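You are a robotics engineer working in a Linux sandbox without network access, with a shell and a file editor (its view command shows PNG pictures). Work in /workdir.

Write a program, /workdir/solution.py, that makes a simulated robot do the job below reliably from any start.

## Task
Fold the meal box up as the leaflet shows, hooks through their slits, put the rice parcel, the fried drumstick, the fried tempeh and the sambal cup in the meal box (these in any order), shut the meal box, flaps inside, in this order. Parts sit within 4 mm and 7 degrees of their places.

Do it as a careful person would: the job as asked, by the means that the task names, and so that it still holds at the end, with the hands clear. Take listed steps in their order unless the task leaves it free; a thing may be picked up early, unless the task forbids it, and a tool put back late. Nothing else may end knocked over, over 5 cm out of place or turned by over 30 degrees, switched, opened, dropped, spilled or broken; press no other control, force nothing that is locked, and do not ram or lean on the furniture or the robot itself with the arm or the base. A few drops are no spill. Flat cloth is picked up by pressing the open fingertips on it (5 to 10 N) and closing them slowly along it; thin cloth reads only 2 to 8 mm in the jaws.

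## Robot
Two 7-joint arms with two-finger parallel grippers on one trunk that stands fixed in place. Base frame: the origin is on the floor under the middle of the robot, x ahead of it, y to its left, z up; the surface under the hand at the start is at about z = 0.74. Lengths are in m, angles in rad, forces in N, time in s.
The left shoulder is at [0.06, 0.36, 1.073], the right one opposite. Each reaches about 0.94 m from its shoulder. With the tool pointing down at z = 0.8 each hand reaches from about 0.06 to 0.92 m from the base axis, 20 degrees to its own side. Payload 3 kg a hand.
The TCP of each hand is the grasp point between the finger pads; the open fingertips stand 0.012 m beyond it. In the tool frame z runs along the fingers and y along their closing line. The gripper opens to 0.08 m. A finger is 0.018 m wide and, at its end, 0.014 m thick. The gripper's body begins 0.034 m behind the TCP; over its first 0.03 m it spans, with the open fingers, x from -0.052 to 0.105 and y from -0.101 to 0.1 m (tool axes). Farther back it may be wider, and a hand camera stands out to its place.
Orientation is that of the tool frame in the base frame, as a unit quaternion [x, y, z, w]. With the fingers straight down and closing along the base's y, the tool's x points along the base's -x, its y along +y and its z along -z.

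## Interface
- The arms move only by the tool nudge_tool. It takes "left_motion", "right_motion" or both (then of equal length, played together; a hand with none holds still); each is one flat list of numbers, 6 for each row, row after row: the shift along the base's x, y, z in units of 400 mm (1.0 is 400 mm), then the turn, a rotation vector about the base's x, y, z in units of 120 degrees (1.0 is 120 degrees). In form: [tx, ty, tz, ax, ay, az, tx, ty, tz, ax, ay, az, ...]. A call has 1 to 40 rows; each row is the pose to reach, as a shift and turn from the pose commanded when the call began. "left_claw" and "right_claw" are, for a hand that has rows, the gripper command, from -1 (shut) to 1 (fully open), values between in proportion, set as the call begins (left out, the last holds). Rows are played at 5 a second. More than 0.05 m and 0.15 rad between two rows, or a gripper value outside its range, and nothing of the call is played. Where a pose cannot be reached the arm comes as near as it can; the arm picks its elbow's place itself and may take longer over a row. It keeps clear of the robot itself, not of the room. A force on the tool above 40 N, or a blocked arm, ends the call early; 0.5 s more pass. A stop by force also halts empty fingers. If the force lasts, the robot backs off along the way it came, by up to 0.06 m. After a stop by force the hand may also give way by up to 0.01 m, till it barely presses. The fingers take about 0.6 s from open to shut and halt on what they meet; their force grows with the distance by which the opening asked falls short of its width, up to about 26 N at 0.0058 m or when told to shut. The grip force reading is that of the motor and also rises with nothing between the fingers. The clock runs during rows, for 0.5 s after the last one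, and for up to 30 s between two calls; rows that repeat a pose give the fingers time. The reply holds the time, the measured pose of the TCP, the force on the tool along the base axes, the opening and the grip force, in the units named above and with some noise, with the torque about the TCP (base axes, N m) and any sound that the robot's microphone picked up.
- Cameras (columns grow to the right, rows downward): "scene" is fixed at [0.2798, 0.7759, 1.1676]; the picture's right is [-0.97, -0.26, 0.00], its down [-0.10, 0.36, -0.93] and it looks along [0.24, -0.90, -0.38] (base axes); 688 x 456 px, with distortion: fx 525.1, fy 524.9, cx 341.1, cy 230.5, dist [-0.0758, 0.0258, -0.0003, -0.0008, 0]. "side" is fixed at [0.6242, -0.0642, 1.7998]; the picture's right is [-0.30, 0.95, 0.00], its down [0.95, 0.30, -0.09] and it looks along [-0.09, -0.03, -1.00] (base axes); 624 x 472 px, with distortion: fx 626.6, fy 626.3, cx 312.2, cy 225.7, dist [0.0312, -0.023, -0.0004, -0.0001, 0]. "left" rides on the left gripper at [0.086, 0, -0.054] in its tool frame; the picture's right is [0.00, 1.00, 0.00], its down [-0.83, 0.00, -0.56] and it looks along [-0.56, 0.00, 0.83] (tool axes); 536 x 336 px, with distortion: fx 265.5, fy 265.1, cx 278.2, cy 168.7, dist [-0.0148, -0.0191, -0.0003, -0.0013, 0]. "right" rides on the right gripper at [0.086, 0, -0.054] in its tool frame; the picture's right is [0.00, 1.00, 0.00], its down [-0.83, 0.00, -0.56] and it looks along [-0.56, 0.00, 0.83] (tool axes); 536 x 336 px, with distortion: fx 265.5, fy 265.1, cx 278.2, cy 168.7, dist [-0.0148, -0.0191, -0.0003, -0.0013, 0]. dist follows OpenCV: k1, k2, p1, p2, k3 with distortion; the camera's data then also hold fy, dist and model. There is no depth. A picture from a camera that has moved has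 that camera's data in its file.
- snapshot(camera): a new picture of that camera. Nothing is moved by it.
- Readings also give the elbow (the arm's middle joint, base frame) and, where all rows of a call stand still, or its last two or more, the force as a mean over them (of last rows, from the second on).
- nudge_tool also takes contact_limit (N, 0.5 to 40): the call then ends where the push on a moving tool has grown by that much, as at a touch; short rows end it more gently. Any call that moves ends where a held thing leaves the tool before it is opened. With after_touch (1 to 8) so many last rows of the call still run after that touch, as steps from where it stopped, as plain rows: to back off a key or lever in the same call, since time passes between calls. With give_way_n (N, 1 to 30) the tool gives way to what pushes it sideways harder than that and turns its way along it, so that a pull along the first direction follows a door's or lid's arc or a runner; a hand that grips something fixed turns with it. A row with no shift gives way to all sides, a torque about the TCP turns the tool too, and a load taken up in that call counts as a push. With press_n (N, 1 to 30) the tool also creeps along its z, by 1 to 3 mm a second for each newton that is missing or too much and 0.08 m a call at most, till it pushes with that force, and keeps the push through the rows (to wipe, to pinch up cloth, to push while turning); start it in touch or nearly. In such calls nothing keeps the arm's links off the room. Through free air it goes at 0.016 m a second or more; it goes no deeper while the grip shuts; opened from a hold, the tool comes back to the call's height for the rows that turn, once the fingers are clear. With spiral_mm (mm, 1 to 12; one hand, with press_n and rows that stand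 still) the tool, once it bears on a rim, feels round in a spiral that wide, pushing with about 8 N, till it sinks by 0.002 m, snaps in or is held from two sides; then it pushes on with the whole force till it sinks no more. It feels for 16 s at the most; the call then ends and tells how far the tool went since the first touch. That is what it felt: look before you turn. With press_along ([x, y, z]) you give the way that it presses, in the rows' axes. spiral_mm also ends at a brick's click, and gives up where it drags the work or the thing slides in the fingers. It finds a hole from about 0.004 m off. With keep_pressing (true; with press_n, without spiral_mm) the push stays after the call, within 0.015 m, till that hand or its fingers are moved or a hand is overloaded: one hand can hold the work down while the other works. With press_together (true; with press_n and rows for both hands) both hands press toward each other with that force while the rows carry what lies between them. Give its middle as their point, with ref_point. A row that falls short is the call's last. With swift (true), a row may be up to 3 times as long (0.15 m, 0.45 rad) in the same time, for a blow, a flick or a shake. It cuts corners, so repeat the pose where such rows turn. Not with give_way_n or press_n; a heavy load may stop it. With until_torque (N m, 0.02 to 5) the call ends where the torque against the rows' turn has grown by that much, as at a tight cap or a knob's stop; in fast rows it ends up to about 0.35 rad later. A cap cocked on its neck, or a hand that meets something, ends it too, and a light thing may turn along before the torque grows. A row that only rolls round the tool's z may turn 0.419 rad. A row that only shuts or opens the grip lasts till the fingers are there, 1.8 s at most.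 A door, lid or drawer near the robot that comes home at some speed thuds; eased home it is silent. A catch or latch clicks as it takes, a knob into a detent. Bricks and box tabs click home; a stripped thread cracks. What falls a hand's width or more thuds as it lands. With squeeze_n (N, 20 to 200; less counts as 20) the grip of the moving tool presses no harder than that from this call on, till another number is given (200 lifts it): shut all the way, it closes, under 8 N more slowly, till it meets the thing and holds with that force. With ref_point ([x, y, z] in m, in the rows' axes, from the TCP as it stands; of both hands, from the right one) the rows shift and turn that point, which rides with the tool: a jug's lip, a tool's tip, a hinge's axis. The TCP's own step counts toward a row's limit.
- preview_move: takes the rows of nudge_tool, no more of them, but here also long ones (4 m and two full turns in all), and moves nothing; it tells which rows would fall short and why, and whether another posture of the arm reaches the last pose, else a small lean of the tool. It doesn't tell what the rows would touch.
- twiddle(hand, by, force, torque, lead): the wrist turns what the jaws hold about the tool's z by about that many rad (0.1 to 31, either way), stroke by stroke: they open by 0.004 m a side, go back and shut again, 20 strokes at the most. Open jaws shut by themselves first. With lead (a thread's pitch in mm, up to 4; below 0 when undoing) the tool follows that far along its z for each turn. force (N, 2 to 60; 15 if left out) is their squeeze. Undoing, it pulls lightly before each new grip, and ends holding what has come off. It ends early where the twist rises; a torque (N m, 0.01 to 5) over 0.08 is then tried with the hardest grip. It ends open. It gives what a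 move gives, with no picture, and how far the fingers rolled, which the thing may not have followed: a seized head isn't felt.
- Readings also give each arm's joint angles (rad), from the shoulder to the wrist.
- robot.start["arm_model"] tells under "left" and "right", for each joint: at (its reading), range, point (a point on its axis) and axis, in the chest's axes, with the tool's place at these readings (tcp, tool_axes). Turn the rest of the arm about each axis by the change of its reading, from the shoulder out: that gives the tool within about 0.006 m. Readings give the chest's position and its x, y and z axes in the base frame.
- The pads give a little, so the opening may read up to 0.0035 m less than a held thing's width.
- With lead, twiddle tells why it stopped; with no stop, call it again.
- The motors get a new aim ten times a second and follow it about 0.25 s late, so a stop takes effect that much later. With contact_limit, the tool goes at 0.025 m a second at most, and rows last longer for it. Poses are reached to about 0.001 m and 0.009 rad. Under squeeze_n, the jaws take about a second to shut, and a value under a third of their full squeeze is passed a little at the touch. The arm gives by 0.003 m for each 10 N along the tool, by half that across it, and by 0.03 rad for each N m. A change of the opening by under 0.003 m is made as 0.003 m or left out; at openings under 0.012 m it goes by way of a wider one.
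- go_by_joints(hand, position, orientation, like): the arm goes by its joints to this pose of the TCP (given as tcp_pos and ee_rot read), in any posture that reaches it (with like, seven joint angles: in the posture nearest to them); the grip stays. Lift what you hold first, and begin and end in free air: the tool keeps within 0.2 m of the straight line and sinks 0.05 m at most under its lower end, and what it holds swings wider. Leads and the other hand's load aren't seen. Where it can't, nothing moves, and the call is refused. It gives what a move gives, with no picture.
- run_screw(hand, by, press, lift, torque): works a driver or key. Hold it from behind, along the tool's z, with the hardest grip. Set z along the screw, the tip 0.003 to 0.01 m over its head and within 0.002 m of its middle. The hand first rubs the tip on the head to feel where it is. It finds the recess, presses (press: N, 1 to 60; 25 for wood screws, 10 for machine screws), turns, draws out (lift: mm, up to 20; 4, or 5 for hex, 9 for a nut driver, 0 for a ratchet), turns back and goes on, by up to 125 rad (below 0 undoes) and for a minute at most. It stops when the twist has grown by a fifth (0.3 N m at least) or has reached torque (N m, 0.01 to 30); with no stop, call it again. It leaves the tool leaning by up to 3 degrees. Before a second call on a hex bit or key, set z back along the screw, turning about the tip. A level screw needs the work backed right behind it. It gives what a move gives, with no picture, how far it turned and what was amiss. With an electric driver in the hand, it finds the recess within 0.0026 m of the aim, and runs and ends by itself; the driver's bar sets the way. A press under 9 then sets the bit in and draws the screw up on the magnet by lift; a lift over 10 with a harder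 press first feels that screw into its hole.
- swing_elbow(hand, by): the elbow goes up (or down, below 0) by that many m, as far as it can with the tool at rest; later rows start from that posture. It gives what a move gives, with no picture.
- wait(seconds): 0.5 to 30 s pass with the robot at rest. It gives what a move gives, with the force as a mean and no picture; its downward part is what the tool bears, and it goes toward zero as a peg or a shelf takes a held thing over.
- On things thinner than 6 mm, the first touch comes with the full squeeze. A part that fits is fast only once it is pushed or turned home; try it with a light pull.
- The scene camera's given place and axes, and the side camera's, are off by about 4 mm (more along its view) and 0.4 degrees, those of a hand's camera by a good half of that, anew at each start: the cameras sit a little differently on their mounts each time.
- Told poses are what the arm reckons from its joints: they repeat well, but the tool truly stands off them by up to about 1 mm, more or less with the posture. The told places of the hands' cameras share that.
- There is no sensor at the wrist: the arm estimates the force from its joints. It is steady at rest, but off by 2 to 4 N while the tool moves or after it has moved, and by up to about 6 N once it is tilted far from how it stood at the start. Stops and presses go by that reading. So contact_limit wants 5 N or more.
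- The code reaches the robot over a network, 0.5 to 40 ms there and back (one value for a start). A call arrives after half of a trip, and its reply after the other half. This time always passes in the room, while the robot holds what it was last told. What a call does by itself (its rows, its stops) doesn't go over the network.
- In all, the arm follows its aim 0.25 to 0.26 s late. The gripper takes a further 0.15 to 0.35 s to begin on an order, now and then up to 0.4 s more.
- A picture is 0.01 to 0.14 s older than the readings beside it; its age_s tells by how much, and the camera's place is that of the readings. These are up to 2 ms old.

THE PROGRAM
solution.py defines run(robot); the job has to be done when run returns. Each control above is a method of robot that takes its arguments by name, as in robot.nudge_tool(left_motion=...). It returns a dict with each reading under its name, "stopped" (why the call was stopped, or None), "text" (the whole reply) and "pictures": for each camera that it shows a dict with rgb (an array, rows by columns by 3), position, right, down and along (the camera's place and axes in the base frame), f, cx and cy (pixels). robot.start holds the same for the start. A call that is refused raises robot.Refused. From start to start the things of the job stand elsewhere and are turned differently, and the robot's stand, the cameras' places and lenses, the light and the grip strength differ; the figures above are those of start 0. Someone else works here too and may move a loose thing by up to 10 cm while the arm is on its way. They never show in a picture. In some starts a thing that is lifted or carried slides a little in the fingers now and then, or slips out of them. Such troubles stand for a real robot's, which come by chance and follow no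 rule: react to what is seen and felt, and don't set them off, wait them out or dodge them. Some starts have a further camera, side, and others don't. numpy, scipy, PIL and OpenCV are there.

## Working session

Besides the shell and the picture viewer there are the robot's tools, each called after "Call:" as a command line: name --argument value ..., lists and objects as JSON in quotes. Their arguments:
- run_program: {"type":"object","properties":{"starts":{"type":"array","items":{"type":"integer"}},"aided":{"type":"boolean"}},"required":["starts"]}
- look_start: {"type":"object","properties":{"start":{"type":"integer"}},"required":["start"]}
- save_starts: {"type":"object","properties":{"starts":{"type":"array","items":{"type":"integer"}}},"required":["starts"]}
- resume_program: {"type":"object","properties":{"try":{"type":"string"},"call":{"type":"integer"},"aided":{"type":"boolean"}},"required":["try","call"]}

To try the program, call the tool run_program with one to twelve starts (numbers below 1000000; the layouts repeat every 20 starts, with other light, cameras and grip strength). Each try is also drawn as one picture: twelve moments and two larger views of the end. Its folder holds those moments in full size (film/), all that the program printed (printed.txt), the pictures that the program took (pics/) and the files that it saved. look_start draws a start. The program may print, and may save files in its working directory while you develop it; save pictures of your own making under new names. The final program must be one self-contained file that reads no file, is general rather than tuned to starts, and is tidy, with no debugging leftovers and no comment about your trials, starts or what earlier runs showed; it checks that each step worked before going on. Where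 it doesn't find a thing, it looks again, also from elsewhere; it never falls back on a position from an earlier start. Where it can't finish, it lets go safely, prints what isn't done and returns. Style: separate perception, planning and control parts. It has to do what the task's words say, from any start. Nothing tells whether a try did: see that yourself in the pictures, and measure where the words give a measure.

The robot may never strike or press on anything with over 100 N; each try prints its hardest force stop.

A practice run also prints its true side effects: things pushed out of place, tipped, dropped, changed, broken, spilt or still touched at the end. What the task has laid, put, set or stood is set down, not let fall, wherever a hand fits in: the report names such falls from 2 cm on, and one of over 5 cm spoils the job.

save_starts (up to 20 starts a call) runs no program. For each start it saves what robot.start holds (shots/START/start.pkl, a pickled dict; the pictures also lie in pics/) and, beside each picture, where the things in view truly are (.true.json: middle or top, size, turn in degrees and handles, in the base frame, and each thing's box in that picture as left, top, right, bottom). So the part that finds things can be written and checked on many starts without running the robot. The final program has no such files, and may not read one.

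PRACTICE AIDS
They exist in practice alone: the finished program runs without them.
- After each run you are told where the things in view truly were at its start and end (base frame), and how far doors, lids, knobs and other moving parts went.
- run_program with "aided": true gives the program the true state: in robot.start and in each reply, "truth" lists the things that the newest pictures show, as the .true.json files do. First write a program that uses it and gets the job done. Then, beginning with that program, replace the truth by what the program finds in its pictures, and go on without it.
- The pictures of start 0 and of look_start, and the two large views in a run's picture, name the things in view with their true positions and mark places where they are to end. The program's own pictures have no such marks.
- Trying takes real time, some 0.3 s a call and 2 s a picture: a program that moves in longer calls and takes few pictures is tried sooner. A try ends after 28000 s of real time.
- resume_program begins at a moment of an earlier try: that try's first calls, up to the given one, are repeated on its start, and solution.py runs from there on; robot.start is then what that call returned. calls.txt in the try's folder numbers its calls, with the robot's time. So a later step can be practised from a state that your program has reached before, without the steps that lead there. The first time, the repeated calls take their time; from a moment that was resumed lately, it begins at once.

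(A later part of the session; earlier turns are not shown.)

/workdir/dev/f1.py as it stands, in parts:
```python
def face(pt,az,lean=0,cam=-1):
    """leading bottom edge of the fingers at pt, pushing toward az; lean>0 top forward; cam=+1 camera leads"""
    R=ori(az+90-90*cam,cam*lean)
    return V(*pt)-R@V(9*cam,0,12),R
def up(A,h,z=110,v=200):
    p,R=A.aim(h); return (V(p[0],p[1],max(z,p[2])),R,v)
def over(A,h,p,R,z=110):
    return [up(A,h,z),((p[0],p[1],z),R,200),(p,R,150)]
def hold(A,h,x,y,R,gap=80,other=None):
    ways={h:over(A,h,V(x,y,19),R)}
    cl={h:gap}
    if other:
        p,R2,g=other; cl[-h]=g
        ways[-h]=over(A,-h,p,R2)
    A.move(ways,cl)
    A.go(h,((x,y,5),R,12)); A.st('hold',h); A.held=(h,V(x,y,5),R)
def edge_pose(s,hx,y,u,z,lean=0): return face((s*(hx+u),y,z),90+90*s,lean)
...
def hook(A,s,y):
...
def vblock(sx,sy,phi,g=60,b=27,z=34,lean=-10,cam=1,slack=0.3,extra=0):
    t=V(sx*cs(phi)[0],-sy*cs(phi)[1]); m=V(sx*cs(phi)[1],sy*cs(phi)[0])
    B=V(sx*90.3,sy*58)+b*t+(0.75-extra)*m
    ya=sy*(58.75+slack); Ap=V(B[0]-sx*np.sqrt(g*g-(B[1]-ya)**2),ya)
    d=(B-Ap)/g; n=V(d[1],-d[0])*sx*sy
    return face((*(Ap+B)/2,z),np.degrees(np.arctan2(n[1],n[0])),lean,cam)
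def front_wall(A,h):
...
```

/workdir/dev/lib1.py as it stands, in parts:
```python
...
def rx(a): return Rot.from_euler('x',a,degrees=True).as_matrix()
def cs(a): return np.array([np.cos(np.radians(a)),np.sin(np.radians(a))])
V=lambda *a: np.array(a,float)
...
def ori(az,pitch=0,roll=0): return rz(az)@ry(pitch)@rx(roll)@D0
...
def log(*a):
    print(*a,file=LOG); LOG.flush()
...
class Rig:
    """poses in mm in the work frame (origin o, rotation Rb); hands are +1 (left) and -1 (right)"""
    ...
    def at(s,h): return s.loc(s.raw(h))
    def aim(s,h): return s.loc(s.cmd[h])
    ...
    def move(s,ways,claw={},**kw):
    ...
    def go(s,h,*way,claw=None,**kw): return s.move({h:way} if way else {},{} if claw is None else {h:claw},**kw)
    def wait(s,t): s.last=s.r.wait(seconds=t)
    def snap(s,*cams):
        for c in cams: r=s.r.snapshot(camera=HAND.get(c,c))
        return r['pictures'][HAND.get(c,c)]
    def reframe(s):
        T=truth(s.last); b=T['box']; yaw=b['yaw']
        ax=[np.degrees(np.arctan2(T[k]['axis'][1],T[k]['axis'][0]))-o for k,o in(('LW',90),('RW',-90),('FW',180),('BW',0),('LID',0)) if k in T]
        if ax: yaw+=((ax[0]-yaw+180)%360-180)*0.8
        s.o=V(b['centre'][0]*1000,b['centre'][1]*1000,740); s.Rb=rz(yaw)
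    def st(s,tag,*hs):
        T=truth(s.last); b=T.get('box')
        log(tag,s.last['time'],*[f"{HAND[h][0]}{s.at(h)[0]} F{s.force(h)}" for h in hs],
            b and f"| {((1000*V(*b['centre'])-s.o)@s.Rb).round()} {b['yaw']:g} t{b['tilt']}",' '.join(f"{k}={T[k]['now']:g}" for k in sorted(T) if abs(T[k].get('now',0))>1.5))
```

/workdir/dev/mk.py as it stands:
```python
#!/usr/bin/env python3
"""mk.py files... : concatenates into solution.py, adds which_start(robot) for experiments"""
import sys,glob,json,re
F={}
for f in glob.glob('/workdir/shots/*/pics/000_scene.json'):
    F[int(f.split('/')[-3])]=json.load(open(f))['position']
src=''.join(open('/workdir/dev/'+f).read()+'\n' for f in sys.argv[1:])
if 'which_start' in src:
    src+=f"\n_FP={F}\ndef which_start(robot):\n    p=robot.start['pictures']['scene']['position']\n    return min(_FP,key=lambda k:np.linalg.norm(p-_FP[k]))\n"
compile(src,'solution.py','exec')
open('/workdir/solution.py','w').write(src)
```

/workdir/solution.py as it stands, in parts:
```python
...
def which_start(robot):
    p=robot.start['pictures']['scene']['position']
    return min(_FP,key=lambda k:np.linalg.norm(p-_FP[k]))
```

View /workdir/tmp/layouts.png

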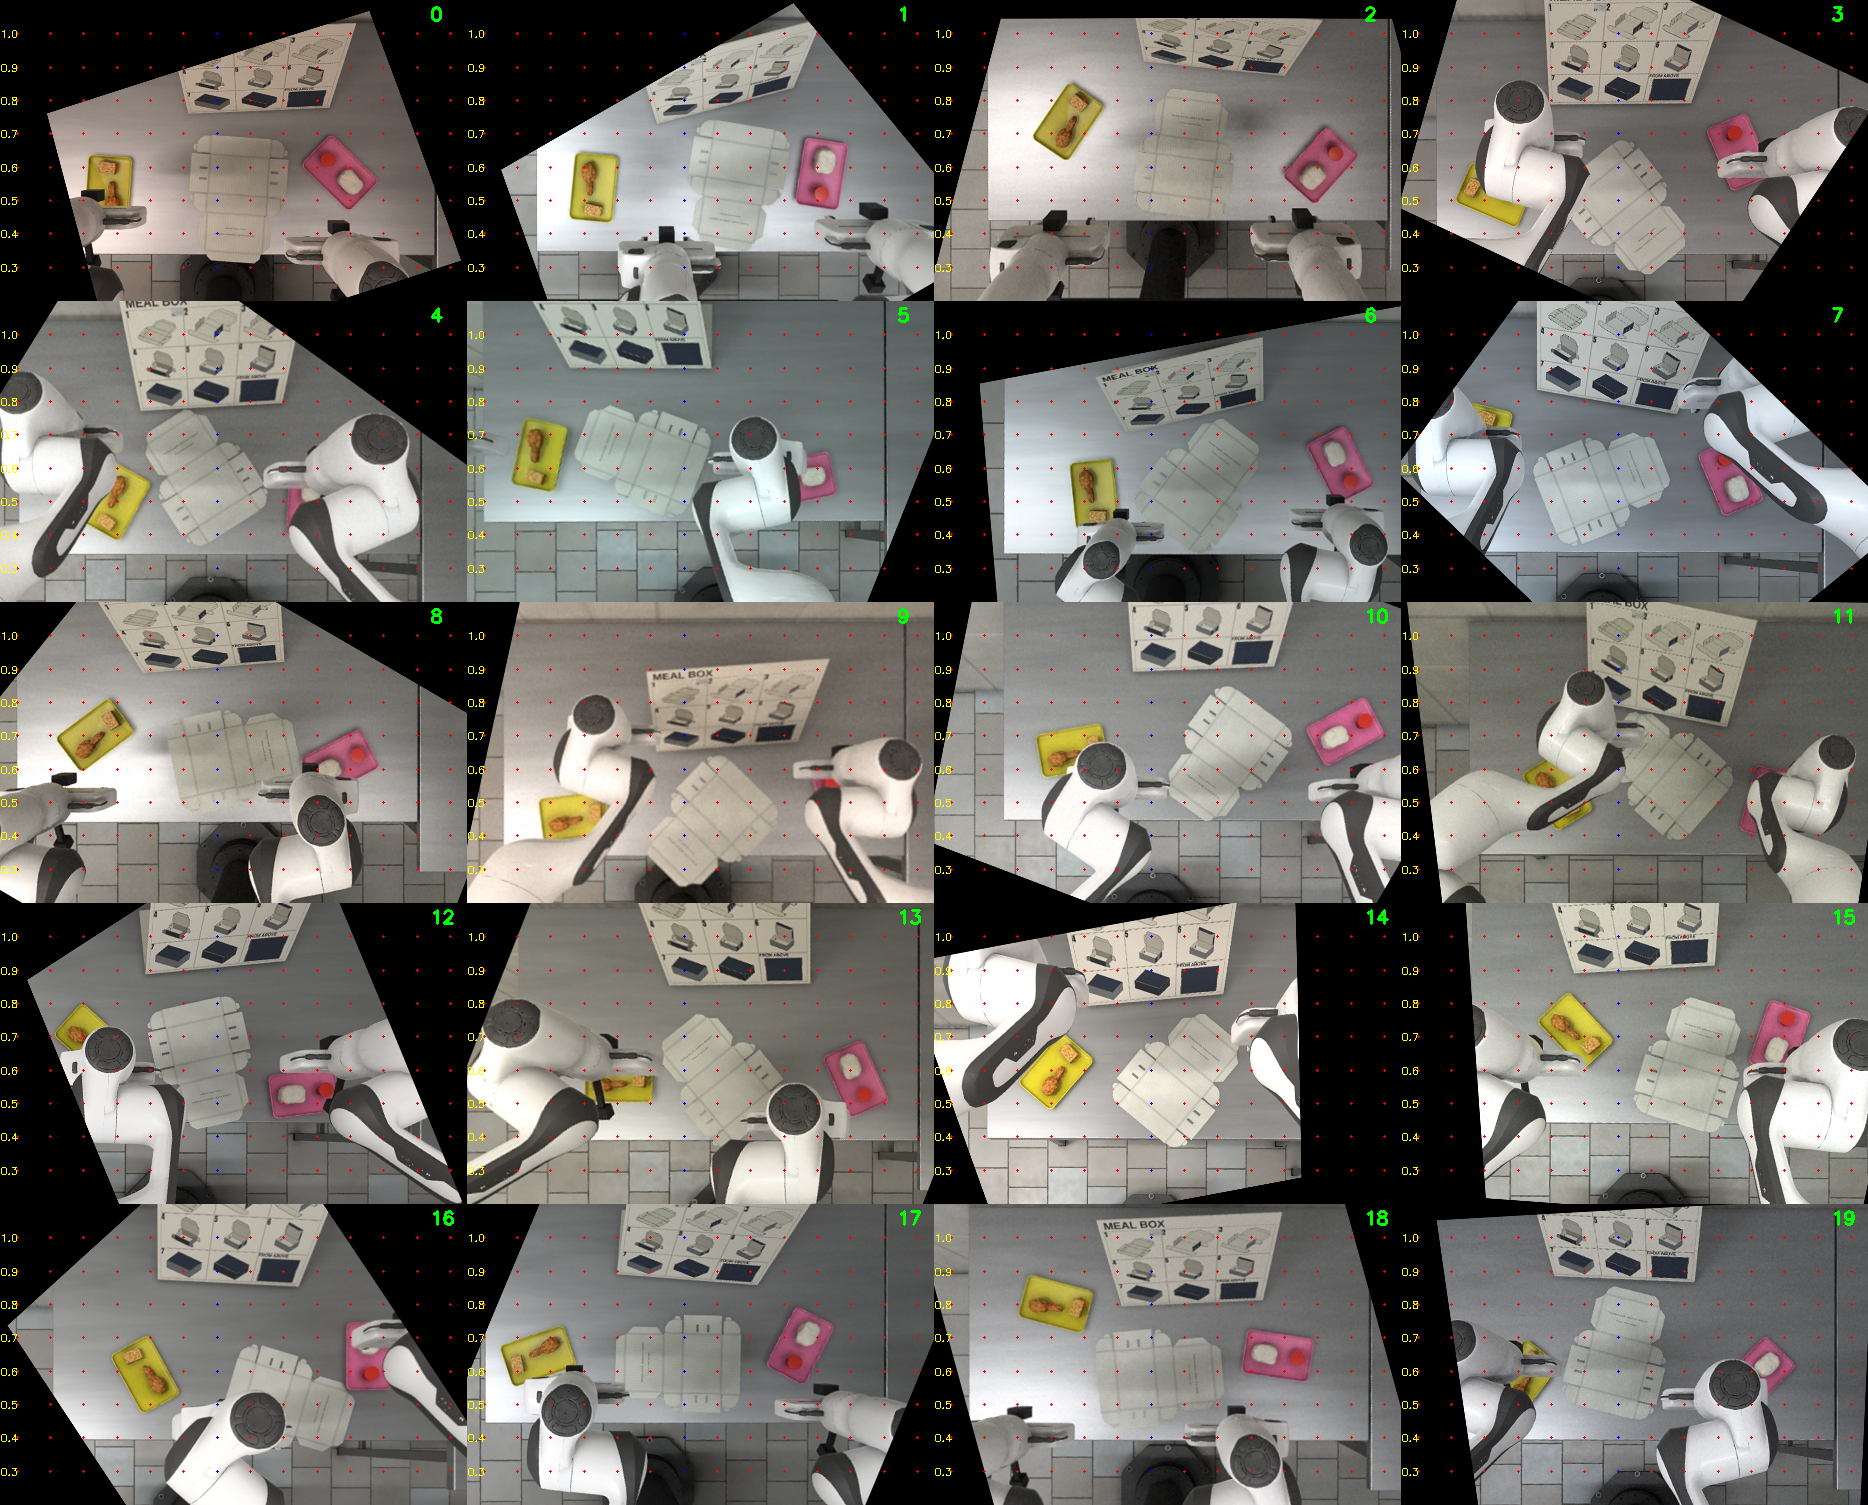

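```bash
cd /workdir && cat > dev/f2.py <<'E'
def engage(A,h,P,L,air=False):
    for k in range(3):
        if air:
            dz=-5; ok=A.go(h,(*P(L+4,dz),100))
        else:
            ok=A.go(h,(*P(L+4,4),100),(*P(L+4,2),10),(*P(L+4,-1.5),3))
            dz=A.at(h)[0][2]-P(L+4,0)[0][2]
        ok=ok and A.go(h,(*P(L+3.5,dz-0.6),10),(*P(L-4,dz-0.6),8))
        du=(A.at(h)[0]-P(L,dz)[0])@(P(1,0)[0]-P(0,0)[0])
        A.st(f'engaged dz {dz:.1f} du {du:.1f} hov {A.at(h)[0][2]-P(L,dz)[0][2]:.1f}',h)
        if ok: return dz,du
        A.go(h,(*P(L+8,6),50)); A.reframe(); A.go(A.held[0],(V(*A.aim(-h)[0][:2],5),A.held[2],12))
def fold(A,h,P,L,r,top,dwell=0,air=False):
    dz,du=engage(A,h,P,L,air)
    A.go(h,*[(*P(*((L-3.5+du)*cs(a)+[0,dz])),25) for a in range(7,71,7)]); A.st('70',h)
    if air: dz=0.3
    A.go(h,*[(*P(*(r*cs(b)+0.75*cs(b-90)+[0,0.75+dz])),2*r) for b in list(range(95,top-6,12))+[top-6,top-2,top]]); A.st('top',h)
    if dwell: A.wait(dwell)
    A.go(h,*[(*P(*(r*cs(b)+[0,1.5])),100) for b in np.linspace(top-15,top/2-5,5)],(*P(*((L+15)*cs(top/2-15))),100)); A.st('off',h)
def flap(A,s,hx,y,L,*a,**k):
    P=lambda u,z:edge_pose(s,hx,y,u,z)
    A.go(s,(*P(L+4,max(A.aim(s)[0][2]-12,5)),150))
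    fold(A,s,P,L,*a,**k); A.reframe()
def clicked(A): return 'click' in A.last['text']
def corner(A,h,sx,sy):
    A.go(h,*[(*vblock(sx,sy,a),40) for a in (0,15,30,45,60,70,78,84,90)]); A.st('90',h)
    for e in (1,2,3,4):
        if clicked(A): break
        A.go(h,(*vblock(sx,sy,90,extra=e),20)); A.st(f'extra {e}',h)
    p,R=vblock(sx,sy,90)
    A.go(h,(p+V(sx*15,sy*15,0),R,50),(p+V(sx*15,sy*15,50),R,100)); A.st('released',h)
def tipped(p,R,a):
    c=V(0,58,0.75); return c+rx(-a)@(p-c),rx(-a)@R
def back(A):
    R=ori(90,-45); p=V(88,-10,46)-R@V(0,0,12)
    A.move({-1:[up(A,-1,130),(*face((-130,80,120),0,-30),200)],1:[up(A,1,130),(V(110,-60,130),ori(90),200)]},{1:30,-1:0})
    A.go(1,(p-40*R[:,2],R,150),(p,R,50)); A.st('at wall',1)
    A.go(1,claw=0); A.snap('scene'); A.wait(0.5); A.st(f"pinched {A.last['left_finger_gap']}",1)
    for b in (30,60,90):
        A.go(1,*[(*tipped(p,R,a),100) for a in range(b-24,b+1,6)]); A.st(f'tip {b}',1)
    log(A.last['left_joint angles'])
    A.go(-1,(*face((-125,80,27),0,-30),150)); A.snap('scene',-1)
    A.go(-1,(*face((-91,80,27),0,-30),30)); A.st('90',-1,1)
    for e in (1,2,3,4,5):
        if clicked(A): break
        A.go(-1,(*face((-91+e,80,27),0,-30),30)); A.st(f'extra {e}',-1,1)
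    A.go(-1,(*face((-130,80,30),0,-30),100),(*face((-150,60,120),0,-20),200))
    for b in (60,30,0):
        A.go(1,*[(*tipped(p,R,a),100) for a in range(b+24,b-1,-6)]); A.st(f'untip {b}',1)
    A.go(1,claw=30); A.go(1,(p-60*R[:,2],R,100)); A.snap('scene'); A.wait(0.5); A.st('upright'); A.reframe()
    Q=lambda e,z=30:face((91+8-e,27+11.5,z),145,-25)
    A.go(1,((160,-60,120),ori(45),200),((160,-20,120),ori(-35),200),(*Q(-30,90),200),(*Q(-30),100),claw=0)
    A.go(-1,((-150,-58,120),ori(180),200),((-45,-58,120),ori(180),200),((-45,-58,52),ori(180),100),claw=30); A.go(-1,claw=0); A.snap(1)
    A.go(1,(*Q(0),30)); A.st('90',1,-1)
    for e in (1,2,3,4,5):
        if clicked(A): break
        A.go(1,(*Q(e),30)); A.st(f'extra {e}',1,-1)
    A.go(1,(*Q(-30),100),(*Q(-40,100),100))
E
cat > dev/p3.py <<'E'
def run(robot):
    k=which_start(robot)
    A=Rig(robot); A.reframe()
    top={0:168,20:167,40:169}[k]; dw={0:None,20:8,40:3}[k]
    for s in (1,-1):
        hold(A,-s,-s*45,0,ori(90+90*s,4),other=(*edge_pose(s,88,0,62,5),0))
        A.snap(s)
        flap(A,s,88,0,58,46,top)
    for s in (-1,1):
        if s==1: hold(A,-s,-s*45,0,ori(90+90*s,4),other=(*edge_pose(s,130.3,-76,15,25,18),0)); A.snap(s)
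        for y in (-76,76):
            hook(A,s,y); A.reframe()
        A.snap(s)
        flap(A,s,90.3,80,40.75,32,125)
        if dw:
            hold(A,-s,-s*60,173,ori(90+90*s,4),other=(*edge_pose(s,86,173,26,5),0)); A.snap(s)
            flap(A,s,86,173,22,17,174,dw)
    if dw:
        P=lambda u,z:face((55,230.5+u,z),-90)
        A.go(1,*over(A,1,*P(32,10),60)); A.snap(1)
        fold(A,1,P,28,21,174,dw,air=True); A.reframe()
    front_wall(A,1); A.reframe()
    corner(A,1,1,-1); A.reframe()
    p,R=vblock(-1,-1,0)
    A.move({1:[up(A,1),((100,-20,110),ori(0),200)],-1:[up(A,-1),((-100,0,110),ori(180),200)]})
    hold(A,1,50,60,ori(0,4),other=(p+V(0,-12,0),R,60)); A.snap(-1)
    corner(A,-1,-1,-1); A.reframe()
    back(A)
    A.snap('scene'); A.wait(2); A.st('end')
E
python3 dev/mk.py lib1.py f1.py f2.py p3.py
```

```text
(no output)
```

Call:
run_program --starts '[0,20,40]' --aided true

```text
start 0: the program ran to its end; ended at 192 s after 109 calls; force stops 0; side effects: meal box front is still touched; picture: runs/014_start0/film.png
truly, at the start (base frame, m): meal box middle [0.578, -0.067, 0.741], turned 86.0 degrees; rice parcel middle [0.559, -0.395, 0.76], turned 132.0 degrees; meal box inside top [0.578, -0.067, 0.741], turned 86.0 degrees; fried drumstick middle [0.51, 0.307, 0.759], turned 94.0 degrees; fried tempeh middle [0.601, 0.321, 0.753], turned 80.0 degrees; sambal cup middle [0.626, -0.327, 0.757], turned 136.0 degrees; yellow tray middle [0.536, 0.32, 0.746], turned 86.0 degrees; meal box back left hook middle [0.493, -0.196, 0.741], turned to 0.0 degrees (shut 90.0, open 0.0); meal box back right hook middle [0.511, 0.073, 0.741], turned to 0.0 degrees (shut 90.0, open 0.0); meal box back left corner tab middle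 [0.486, -0.169, 0.741], turned to 0.0 degrees (shut 90.0, open 0.0); meal box left lid wing middle [0.399, -0.15, 0.741], turned to 0.0 degrees (shut 90.0, open 0.0); meal box back right corner tab middle [0.5, 0.048, 0.741], turned to 0.0 degrees (shut 90.0, open 0.0); meal box left wall middle [0.57, -0.184, 0.741], turned to 0.0 degrees (shut 90.0, open 0.0); meal box right wall middle [0.586, 0.05, 0.741], turned to 0.0 degrees (shut 90.0, open 0.0); meal box right lid wing middle [0.412, 0.04, 0.741], turned to 0.0 degrees (shut 90.0, open 0.0); pink tray middle [0.587, -0.366, 0.746], turned 136.0 degrees
truly, at the end (base frame, m): meal box middle [0.564, -0.032, 0.741], turned 90.0 degrees; rice parcel middle [0.559, -0.395, 0.76], turned 132.0 degrees; meal box inside top [0.564, -0.032, 0.742], turned 90.0 degrees; fried drumstick middle [0.51, 0.307, 0.759], turned 94.0 degrees; fried tempeh middle [0.601, 0.321, 0.753], turned 80.0 degrees; sambal cup middle [0.626, -0.327, 0.757], turned 136.0 degrees; meal box front left corner tab middle [0.604, -0.123, 0.768], turned to 87.1 degrees (shut 90.0, open 0.0); meal box front wall middle [0.622, -0.031, 0.769], turned to 88.9 degrees (shut 90.0, open 0.0); meal box front left hook middle [0.582, -0.119, 0.76], turned to 87.5 degrees (shut 90.0, open 0.0); meal box left wall middle [0.564, -0.12, 0.77], turned to 89.5 degrees (shut 90.0, open 0.0); meal box back right hook middle [0.487, 0.073, 0.778], turned to 88.0 degrees (shut 90.0, open 0.0); meal box right wall middle [0.563, 0.058, 0.77], turned to 87.5 degrees (shut 90.0, open 0.0); meal box front right hook middle [0.589, 0.084, 0.759], turned to 83.0 degrees (shut 90.0, open 0.0); meal box back right corner tab middle [0.478, 0.067, 0.757], turned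 to 61.6 degrees (shut 90.0, open 0.0); meal box front right corner tab middle [0.609, 0.072, 0.768], turned to 45.0 degrees (shut 90.0, open 0.0); meal box back left hook middle [0.488, -0.137, 0.778], turned to 88.6 degrees (shut 90.0, open 0.0)
truly, parts that move: meal box back left hook turns from 90 (shut) to 0 (open) degrees: 0 at the start, -0.2 to 172 on the way, 88.6 at the end; meal box back right hook turns from 90 (shut) to 0 (open) degrees: 0 at the start, 0 to 172 on the way, 88 at the end; meal box back left corner tab turns from 90 (shut) to 0 (open) degrees: 0 at the start, -0.1 to 125.1 on the way, 61.8 at the end; meal box left lid wing turns from 90 (shut) to 0 (open) degrees: 0 at the start, 0 to 0.2 on the way, 0.2 at the end; meal box back right corner tab turns from 90 (shut) to 0 (open) degrees: 0 at the start, -0.2 to 123.9 on the way, 61.6 at the end; meal box left wall turns from 90 (shut) to 0 (open) degrees: 0 at the start, 0 to 163.9 on the way, 89.5 at the end; meal box right wall turns from 90 (shut) to 0 (open) degrees: 0 at the start, 0 to 163.7 on the way, 87.5 at the end; meal box right lid wing turns from 90 (shut) to 0 (open) degrees: 0 at the start, 0 to 0.2 on the way, 0.2 at the end

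start 20: the program crashed; ended at 203 s after 98 calls; force stops 4, the hardest at 40 N; side effects: meal box is still touched; meal box back is still touched; meal box lid is still touched; picture: runs/014_start20/film.png
truly, at the start (base frame, m): meal box middle [0.578, -0.067, 0.741], turned 86.0 degrees; rice parcel middle [0.559, -0.395, 0.76], turned 132.0 degrees; meal box inside top [0.578, -0.067, 0.741], turned 86.0 degrees; fried drumstick middle [0.51, 0.307, 0.759], turned 94.0 degrees; fried tempeh middle [0.601, 0.321, 0.753], turned 80.0 degrees; sambal cup middle [0.626, -0.327, 0.757], turned 136.0 degrees; meal box back left hook middle [0.493, -0.196, 0.741], turned to 0.0 degrees (shut 90.0, open 0.0); meal box back left corner tab middle [0.486, -0.169, 0.741], turned to 0.0 degrees (shut 90.0, open 0.0); meal box left lid wing middle [0.399, -0.15, 0.741], turned to 0.0 degrees (shut 90.0, open 0.0); meal box left wall middle [0.57, -0.184, 0.741], turned to 0.0 degrees (shut 90.0, open 0.0); meal box back wall middle [0.491, -0.061, 0.741], turned to -0.0 degrees (shut 90.0, open 0.0); pink tray middle [0.587, -0.366, 0.746], turned 136.0 degrees; meal box front left hook middle [0.645, -0.207, 0.741], turned to 0.0 degrees (shut 90.0, open 0.0); meal box lid middle [0.406, -0.055, 0.741], turned to -0.0 degrees (shut 90.0, open 0.0); meal box front left corner tab middle [0.656, -0.181, 0.741], turned to 0.0 degrees (shut 90.0, open 0.0); yellow tray middle [0.536, 0.32, 0.746], turned 86.0 degrees
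truly, at the end (base frame, m): meal box middle [0.61, -0.098, 0.741], turned 78.0 degrees; rice parcel middle [0.559, -0.395, 0.76], turned 132.0 degrees; meal box inside top [0.61, -0.098, 0.741], turned 78.0 degrees; fried drumstick middle [0.51, 0.307, 0.759], turned 94.0 degrees; fried tempeh middle [0.601, 0.321, 0.753], turned 80.0 degrees; sambal cup middle [0.626, -0.327, 0.757], turned 136.0 degrees; meal box back left corner tab middle [0.506, -0.177, 0.757], turned to 60.7 degrees (shut 90.0, open 0.0); meal box back wall middle [0.524, -0.08, 0.741], turned to -0.0 degrees (shut 90.0, open 0.0); meal box back left hook middle [0.513, -0.185, 0.778], turned to 87.5 degrees (shut 90.0, open 0.0); meal box left wall middle [0.591, -0.188, 0.769], turned to 82.6 degrees (shut 90.0, open 0.0); meal box tuck flap middle [0.374, -0.048, 0.75], turned to 41.9 degrees (shut 90.0, open 0.0); meal box left lid wing middle [0.423, -0.144, 0.75], turned to 101.3 degrees (shut 90.0, open 0.0); meal box lid middle [0.44, -0.062, 0.741], turned to 0.1 degrees (shut 90.0, open 0.0); meal box right lid wing middle [0.458, 0.02, 0.75], turned to 102.5 degrees (shut 90.0, open 0.0); meal box back right corner tab middle [0.546, 0.017, 0.757], turned to 61.5 degrees (shut 90.0, open 0.0); meal box back right hook middle [0.557, 0.021, 0.778], turned to 87.7 degrees (shut 90.0, open 0.0)
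truly, parts that move: meal box back left hook turns from 90 (shut) to 0 (open) degrees: 0 at the start, 0 to 172 on the way, 87.5 at the end; meal box back left corner tab turns from 90 (shut) to 0 (open) degrees: 0 at the start, -0.1 to 123.1 on the way, 60.7 at the end; meal box left lid wing turns from 90 (shut) to 0 (open) degrees: 0 at the start, 0 to 170.1 on the way, 101.3 at the end; meal box left wall turns from 90 (shut) to 0 (open) degrees: 0 at the start, 0 to 163.2 on the way, 82.6 at the end; meal box back wall turns from 90 (shut) to 0 (open) degrees: -0 at the start, -0.2 to 0.3 on the way, -0 at the end; meal box front left hook turns from 90 (shut) to 0 (open) degrees: 0 at the start, 0 to 172 on the way, 87.7 at the end; meal box lid turns from 90 (shut) to 0 (open) degrees: -0 at the start, -0.1 to 0.2 on the way, 0.1 at the end; meal box front left corner tab turns from 90 (shut) to 0 (open) degrees: 0 at the start, -0.1 to 0.2 on the way, 0.2 at the end
Traceback (most recent call last):
  File "solution.py", line 232, in run
    front_wall(A,1); A.reframe()
    ~~~~~~~~~~^^^^^
  File "solution.py", line 132, in front_wall
    dz,du=engage(A,h,P,58)
          ~~~~~~^^^^^^^^^^
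  File "solution.py", line 159, in engage
    ok=ok and A.go(h,(*P(L+3.5,dz-0.6),10),(*P(L-4,dz-0.6),8))
              ~~~~^^^^^^^^^^^^^^^^^^^^^^^^^^^^^^^^^^^^^^^^^^^^
  File "solution.py", line 64, in go
    def go(s,h,*way,claw=None,**kw): return s.move({h:way} if way else {},{} if claw is None else {h:claw},**kw)
                                            ~~~~~~^^^^^^^^^^^^^^^^^^^^^^^^^^^^^^^^^^^^^^^^^^^^^^^^^^^^^^^^^^^^^^
  File "solution.py", line 53, in move
    s.last=s.r.nudge_tool(**a)
           ~~~~~~~~~~~~~~^^^^^
Refused: row 1 steps farther than a row can; nothing moved

start 40: the program crashed; ended at 92 s after 50 calls; force stops 3, the hardest at 40 N; side effects: meal box lid is still touched; picture: runs/014_start40/film.png
truly, at the start (base frame, m): meal box middle [0.578, -0.067, 0.741], turned 86.0 degrees; rice parcel middle [0.559, -0.395, 0.76], turned 132.0 degrees; meal box inside top [0.578, -0.067, 0.741], turned 86.0 degrees; fried drumstick middle [0.51, 0.307, 0.759], turned 94.0 degrees; fried tempeh middle [0.601, 0.321, 0.753], turned 80.0 degrees; sambal cup middle [0.626, -0.327, 0.757], turned 136.0 degrees; meal box back right hook middle [0.511, 0.073, 0.741], turned to 0.0 degrees (shut 90.0, open 0.0); meal box back right corner tab middle [0.5, 0.048, 0.741], turned to 0.0 degrees (shut 90.0, open 0.0); pink tray middle [0.587, -0.366, 0.746], turned 136.0 degrees; yellow tray middle [0.536, 0.32, 0.746], turned 86.0 degrees; meal box right lid wing middle [0.412, 0.04, 0.741], turned to 0.0 degrees (shut 90.0, open 0.0); meal box right wall middle [0.586, 0.05, 0.741], turned to 0.0 degrees (shut 90.0, open 0.0); meal box back left hook middle [0.493, -0.196, 0.741], turned to 0.0 degrees (shut 90.0, open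 0.0); meal box left wall middle [0.57, -0.184, 0.741], turned to 0.0 degrees (shut 90.0, open 0.0); meal box back left corner tab middle [0.486, -0.169, 0.741], turned to 0.0 degrees (shut 90.0, open 0.0); meal box front right hook middle [0.664, 0.063, 0.741], turned to 0.0 degrees (shut 90.0, open 0.0)
truly, at the end (base frame, m): meal box middle [0.581, -0.065, 0.741], turned 86.0 degrees; rice parcel middle [0.559, -0.395, 0.76], turned 132.0 degrees; meal box inside top [0.581, -0.065, 0.742], turned 86.0 degrees; sambal cup middle [0.626, -0.327, 0.757], turned 136.0 degrees; meal box left lid wing middle [0.402, -0.149, 0.741], turned to 0.0 degrees (shut 90.0, open 0.0); meal box right lid wing middle [0.415, 0.042, 0.741], turned to 0.5 degrees (shut 90.0, open 0.0); meal box lid middle [0.408, -0.053, 0.741], turned to 0.1 degrees (shut 90.0, open 0.0); meal box back left corner tab middle [0.489, -0.158, 0.757], turned to 61.7 degrees (shut 90.0, open 0.0); meal box tuck flap middle [0.338, -0.048, 0.741], turned to 0.5 degrees (shut 90.0, open 0.0); meal box back right corner tab middle [0.503, 0.049, 0.741], turned to 0.5 degrees (shut 90.0, open 0.0); meal box back left hook middle [0.497, -0.165, 0.779], turned to 87.9 degrees (shut 90.0, open 0.0); meal box back wall middle [0.494, -0.059, 0.741], turned to -0.1 degrees (shut 90.0, open 0.0); meal box back right hook middle [0.514, 0.075, 0.741], turned to -0.0 degrees (shut 90.0, open 0.0); meal box right wall middle [0.587, 0.025, 0.77], turned to 84.3 degrees (shut 90.0, open 0.0); meal box left wall middle [0.575, -0.156, 0.77], turned to 84.0 degrees (shut 90.0, open 0.0); meal box front left hook middle [0.648, -0.201, 0.746], turned to 88.3 degrees (shut 90.0, open 0.0)
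truly, parts that move: meal box back right hook turns from 90 (shut) to 0 (open) degrees: 0 at the start, 0 to 0 on the way, -0 at the end; meal box back right corner tab turns from 90 (shut) to 0 (open) degrees: 0 at the start, 0 to 0.5 on the way, 0.5 at the end; meal box right lid wing turns from 90 (shut) to 0 (open) degrees: 0 at the start, 0 to 0.5 on the way, 0.5 at the end; meal box right wall turns from 90 (shut) to 0 (open) degrees: 0 at the start, 0 to 164.5 on the way, 84.3 at the end; meal box back left hook turns from 90 (shut) to 0 (open) degrees: 0 at the start, 0 to 172 on the way, 87.9 at the end; meal box left wall turns from 90 (shut) to 0 (open) degrees: 0 at the start, 0 to 165.8 on the way, 84 at the end; meal box back left corner tab turns from 90 (shut) to 0 (open) degrees: 0 at the start, -0.1 to 124.7 on the way, 61.7 at the end; meal box front right hook turns from 90 (shut) to 0 (open) degrees: 0 at the start, 0 to 0 on the way, -0 at the end
Traceback (most recent call last):
  File "solution.py", line 227, in run
    flap(A,s,86,173,22,17,174,dw)
    ~~~~^^^^^^^^^^^^^^^^^^^^^^^^^
  File "solution.py", line 174, in flap
    fold(A,s,P,L,*a,**k); A.reframe()
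    ~~~~^^^^^^^^^^^^^^^^
  File "solution.py", line 165, in fold
    dz,du=engage(A,h,P,L,air)
    ^^^^^
TypeError: cannot unpack non-iterable NoneType object
```

```bash
cd /workdir; cat runs/014_start20/log.txt | cut -c1-200 | grep -v '^hold\|^176'; grep -c . runs/014*/log.txt; grep '!!\|SHORT' runs/014_start{0,40}/log.txt | cut -c1-200
```

```text
engaged dz 0.0 du -0.6 hov 0.3 10.8 l[154.4  -0.3  12.3] F[7.5 1.4 6.3] | [ 1. -1.  1.] 86 t0 
70 15.3 l[115.9  -0.6  66.2] F[3.9 2.1 9.5] | [ 1. -1.  1.] 86 t0 RW=71.6
top 18.1 l[54.2 -1.1 26.3] F[7.  0.4 5.4] | [ 1. -1.  1.] 86 t0 RW=163.8
off 20.0 l[123.4   0.2  80.2] F[-0.9  0.7  0.8] | [ 1. -1.  1.] 86 t0 RW=83.7
engaged dz 0.4 du -0.4 hov 0.0 29.1 r[-154.6    0.5   12.4] F[-11.3   1.4   2.7] | [-1. -1.  1.] 86 t0 RW=83.7
70 33.6 r[-115.1    0.5   63.6] F[-2.3 -0.9  1.2] | [-1. -1.  1.] 86 t0 LW=72.9 RW=83.7
top 36.1 r[-54.8  -0.7  26.6] F[-8.3 -0.6  5.8] | [-1. -1.  1.] 86 t0 LW=163.2 RW=83.7
off 38.0 r[-123.4    0.6   79.7] F[-0.7 -0.4 -0.4] | [-1. -1.  1.] 86 t0 LW=83.3 RW=83.7
engaged dz 0.2 du -0.9 hov 0.2 43.6 r[-145.5  -76.8   14.6] F[-6.9 -1.9  3. ] | [ 0. -1.  1.] 86 t0 LW=83.3 RW=83.6
off 48.6 r[-133.1  -75.7   37. ] F[ 0.  -0.5  1.3] | [ 0. -1.  1.] 86 t0 FLH=88 LW=83.3 RW=83.6
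engaged dz 0.6 du -0.9 hov -0.2 54.4 r[-145.4   76.6   14.6] F[-9.4 -0.8  1.8] | [0. 0. 1.] 86 t0 LW=83.3 RW=83.6
off 59.2 r[-133.6   76.6   36.9] F[-0.6 -1.3  1.3] | [0. 0. 1.] 86 t0 BLH=88.6 LW=83.3 RW=83.6
engaged dz 0.4 du -1.5 hov 0.0 63.9 r[-138.5   80.3   12.4] F[-8.6 -0.2  1.6] | [0. 0. 1.] 86 t0 BLH=150.4 LW=83.3 RW=83.6
70 66.6 r[-111.4   79.9   46.5] F[-1.7 -2.5  0.5] | [1. 0. 1.] 86 t0 BLH=87.7 BLT=71.7 LW=83.3 RW=83.6
top 68.3 r[-81.4  80.4  40.4] F[-0.3 -1.2 -0.4] | [1. 0. 1.] 86 t0 BLH=87.6 BLT=123.1 LW=83.3 RW=83.6
off 70.2 r[-136.7   80.5   53.7] F[ 0.2 -1.   0.5] | [0. 0. 1.] 86 t0 BLH=87.6 BLT=61.1 LW=83.3 RW=83.6
engaged dz 0.4 du -2.4 hov -0.1 79.3 r[-114.6  173.6   12.3] F[-8.  -2.   0.6] | [-0.  1.  1.] 86 t0 BLH=87.6 BLT=61 LW=83.2
70 81.8 r[-101.1  173.7   26.8] F[-3.8  0.3  4.1] | [-0.  1.  1.] 86 t0 BLH=87.6 BLT=61 LW=83.2 LWG=72.2
top 84.4 r[-77.9 173.1  16.6] F[-1.2 -1.   1.2] | [-0.  1.  1.] 86 t0 BLH=87.6 BLT=61 LW=83.2 LWG=170.1
off 94.6 r[-106.1  173.3   47.3] F[-1.2 -0.4  0. ] | [0. 0. 1.] 86 t0 BLH=87.6 BLT=61 LW=83.2 LWG=101.4
engaged dz 0.2 du -0.2 hov -0.1 104.1 l[146.1 -77.   14.3] F[ 7.9 -1.2  4.5] | [ 1. -1.  1.] 86 t0 BLH=87.6 BLT=61 FLH=87.7 LW=83.2 RW=83.6
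off 109.1 l[132.9 -75.4  36.9] F[-1.8  0.3  1. ] | [ 1. -1.  1.] 86 t0 BLH=87.6 BLT=61 FLH=87.7 FRH=89.9 LW=83.2 RW=83.6
engaged dz 0.3 du -0.7 hov -0.2 114.9 l[145.6  76.2  14.3] F[9.2 2.1 7.5] | [0. 0. 1.] 86 t0 BLH=87.6 BLT=61 LW=83.2 RW=83.6
off 119.8 l[133.5  76.8  36.4] F[2.3 0.6 1.7] | [-1. -0.  1.] 86 t0 BLH=87.6 BLT=61 BRH=88.9 LW=83.2 RW=83.6
engaged dz 0.1 du -0.7 hov 0.3 124.5 l[139.3  80.1  12.4] F[7.7 2.2 7.1] | [0. 0. 1.] 86 t0 BLH=87.6 BLT=61 BRH=150.5 LW=83.2 RW=83.6
70 127.2 l[111.7  80.5  46.3] F[ 1.4 -0.3  1.7] | [0. 0. 1.] 86 t0 BLH=87.6 BLT=60.9 BRH=87.9 BRT=72.9 LW=83.2 RW=83.6
top 128.9 l[81.  80.4 39.6] F[ 0.4 -0.8  2. ] | [0. 0. 1.] 86 t0 BLH=87.6 BLT=60.9 BRH=87.8 BRT=125.9 LW=83.2 RW=83.6
off 130.9 l[136.9  80.2  52.9] F[-2.3  0.1  1. ] | [0. 0. 1.] 86 t0 BLH=87.6 BLT=60.9 BRH=87.8 BRT=62.1 LW=83.2 RW=83.6
   !! stopped in row 4 (left hand): the force on the tool passed its limit at 40 N (the readings are from after the stop); the commanded pose is now the measured one
engaged dz 0.5 du 0.7 hov 0.1 139.7 l[117.7 172.8  12.6] F[0.9 0.1 3.2] | [0. 0. 1.] 86 t0 BLH=87.6 BLT=60.9 BRH=87.8 BRT=62 LWG=101.3 RW=83.5
   !! stopped in row 6 (left hand): the force on the tool passed its limit at 40 N (the readings are from after the stop); the commanded pose is now the measured one
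engaged dz 0.2 du -2.0 hov 0.0 145.5 l[115.  173.3  12.2] F[ 0.8 -0.1  3.8] | [0. 0. 1.] 86 t0 BLH=87.6 BLT=60.9 BRH=87.8 BRT=62 LWG=101.3 RW=83.5
engaged dz 0.2 du -2.1 hov 0.2 151.5 l[114.9 173.6  12.4] F[3.3 1.9 5.3] | [0. 0. 1.] 86 t0 BLH=87.6 BLT=60.9 BRH=87.8 BRT=61.9 LWG=101.3 RW=83.5
70 154.0 l[101.2 173.5  27.6] F[ 0.1 -1.3  0.8] | [0. 0. 1.] 86 t0 BLH=87.6 BLT=60.9 BRH=87.8 BRT=61.9 LWG=101.3 RW=83.5 RWG=71.8
top 156.5 l[ 78.7 173.9  16. ] F[-0.5 -1.   2.8] | [0. 0. 1.] 86 t0 BLH=87.6 BLT=60.9 BRH=87.8 BRT=61.9 LWG=101.3 RW=83.5 RWG=171.6
off 166.7 l[107.2 173.8  46.9] F[-1.5 -0.7  4.1] | [0. 0. 1.] 86 t0 BLH=87.6 BLT=60.9 BRH=87.8 BRT=61.9 LWG=101.3 RW=83.5 RWG=102.5
engaged dz -5.0 du -1.2 hov -0.5 172.4 l[ 56.  266.3   6.5] F[5.2 8.8 6.3] | [ 0. -1.  1.] 86 t0 BLH=87.6 BLT=60.9 BRH=87.8 BRT=61.9 LW=83.1 LWG=101.3 RWG=102.5
70 174.9 l[ 56.1 249.5  30. ] F[2.  4.2 3.3] | [-2. -2.  1.] 86 t0 BLH=87.6 BLT=60.9 BRH=87.8 BRT=61.9 LW=83.1 LWG=101.3 RWG=102.5 TF=63.8
   !! stopped in row 9 (left hand): the force on the tool passed its limit at 40 N (the readings are from after the stop); the commanded pose is now the measured one
top 177.1 l[ 56.2 228.6  28.4] F[0.9 2.5 1.2] | [-27. -16.   1.] 79 t0 BLH=87.6 BLT=60.8 BRH=87.8 BRT=61.8 LW=82.7 LWG=101.3 RWG=102.5 TF=65
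off 187.5 l[ 55.  252.4  52.5] F[-0.6 -1.2  0.1] | [-28. -16.   1.] 79 t0 BLH=87.6 BLT=60.7 BRH=87.8 BRT=61.7 LW=82.7 LWG=101.3 RWG=102.5 TF=42
   !! stopped in row 4 (left hand): the force on the tool passed its limit at 40 N (the readings are from after the stop); the commanded pose is now the measured one
   SHORT 1 [  40.  -129.    10.5] [ 48.1 234.2  97.5] [0.368, 0.281, 0.45, 2.456, -0.298, 0.44, 0.99]
   SHORT 1 [ 46.3 154.5  97.4] [ 48.5 232.8  98.2] [0.368, 0.281, 0.449, 2.454, -0.297, 0.442, 0.986]
runs/014_start0/log.txt:67
runs/014_start20/log.txt:54
runs/014_start40/log.txt:27
runs/014_start0/log.txt:   !! heard: click
runs/014_start0/log.txt:   !! heard: click
runs/014_start0/log.txt:   SHORT 1 [ 88.  -18.5  54.5] [ 90.9 -47.6  87.4] [0.309, 1.325, 0.407, 0.59, -0.093, 1.895, 0.485]
runs/014_start0/log.txt:   SHORT 1 [ 88.  -60.9  96.9] [ 87.7 -26.4  64.1] [0.365, 1.374, 0.271, 0.552, 0.058, 1.948, 0.459]
runs/014_start40/log.txt:   !! stopped in row 4 (right hand): the force on the tool passed its limit at 40 N (the readings are from after the stop); the commanded pose is now the measured one
runs/014_start40/log.txt:   !! stopped in row 8 (right hand): the force on the tool passed its limit at 40 N (the readings are from after the stop); the commanded pose is now the measured one
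runs/014_start40/log.txt:   !! stopped in row 5 (right hand): the force on the tool passed its limit at 40 N (the readings are from after the stop); the commanded pose is now the measured one
```

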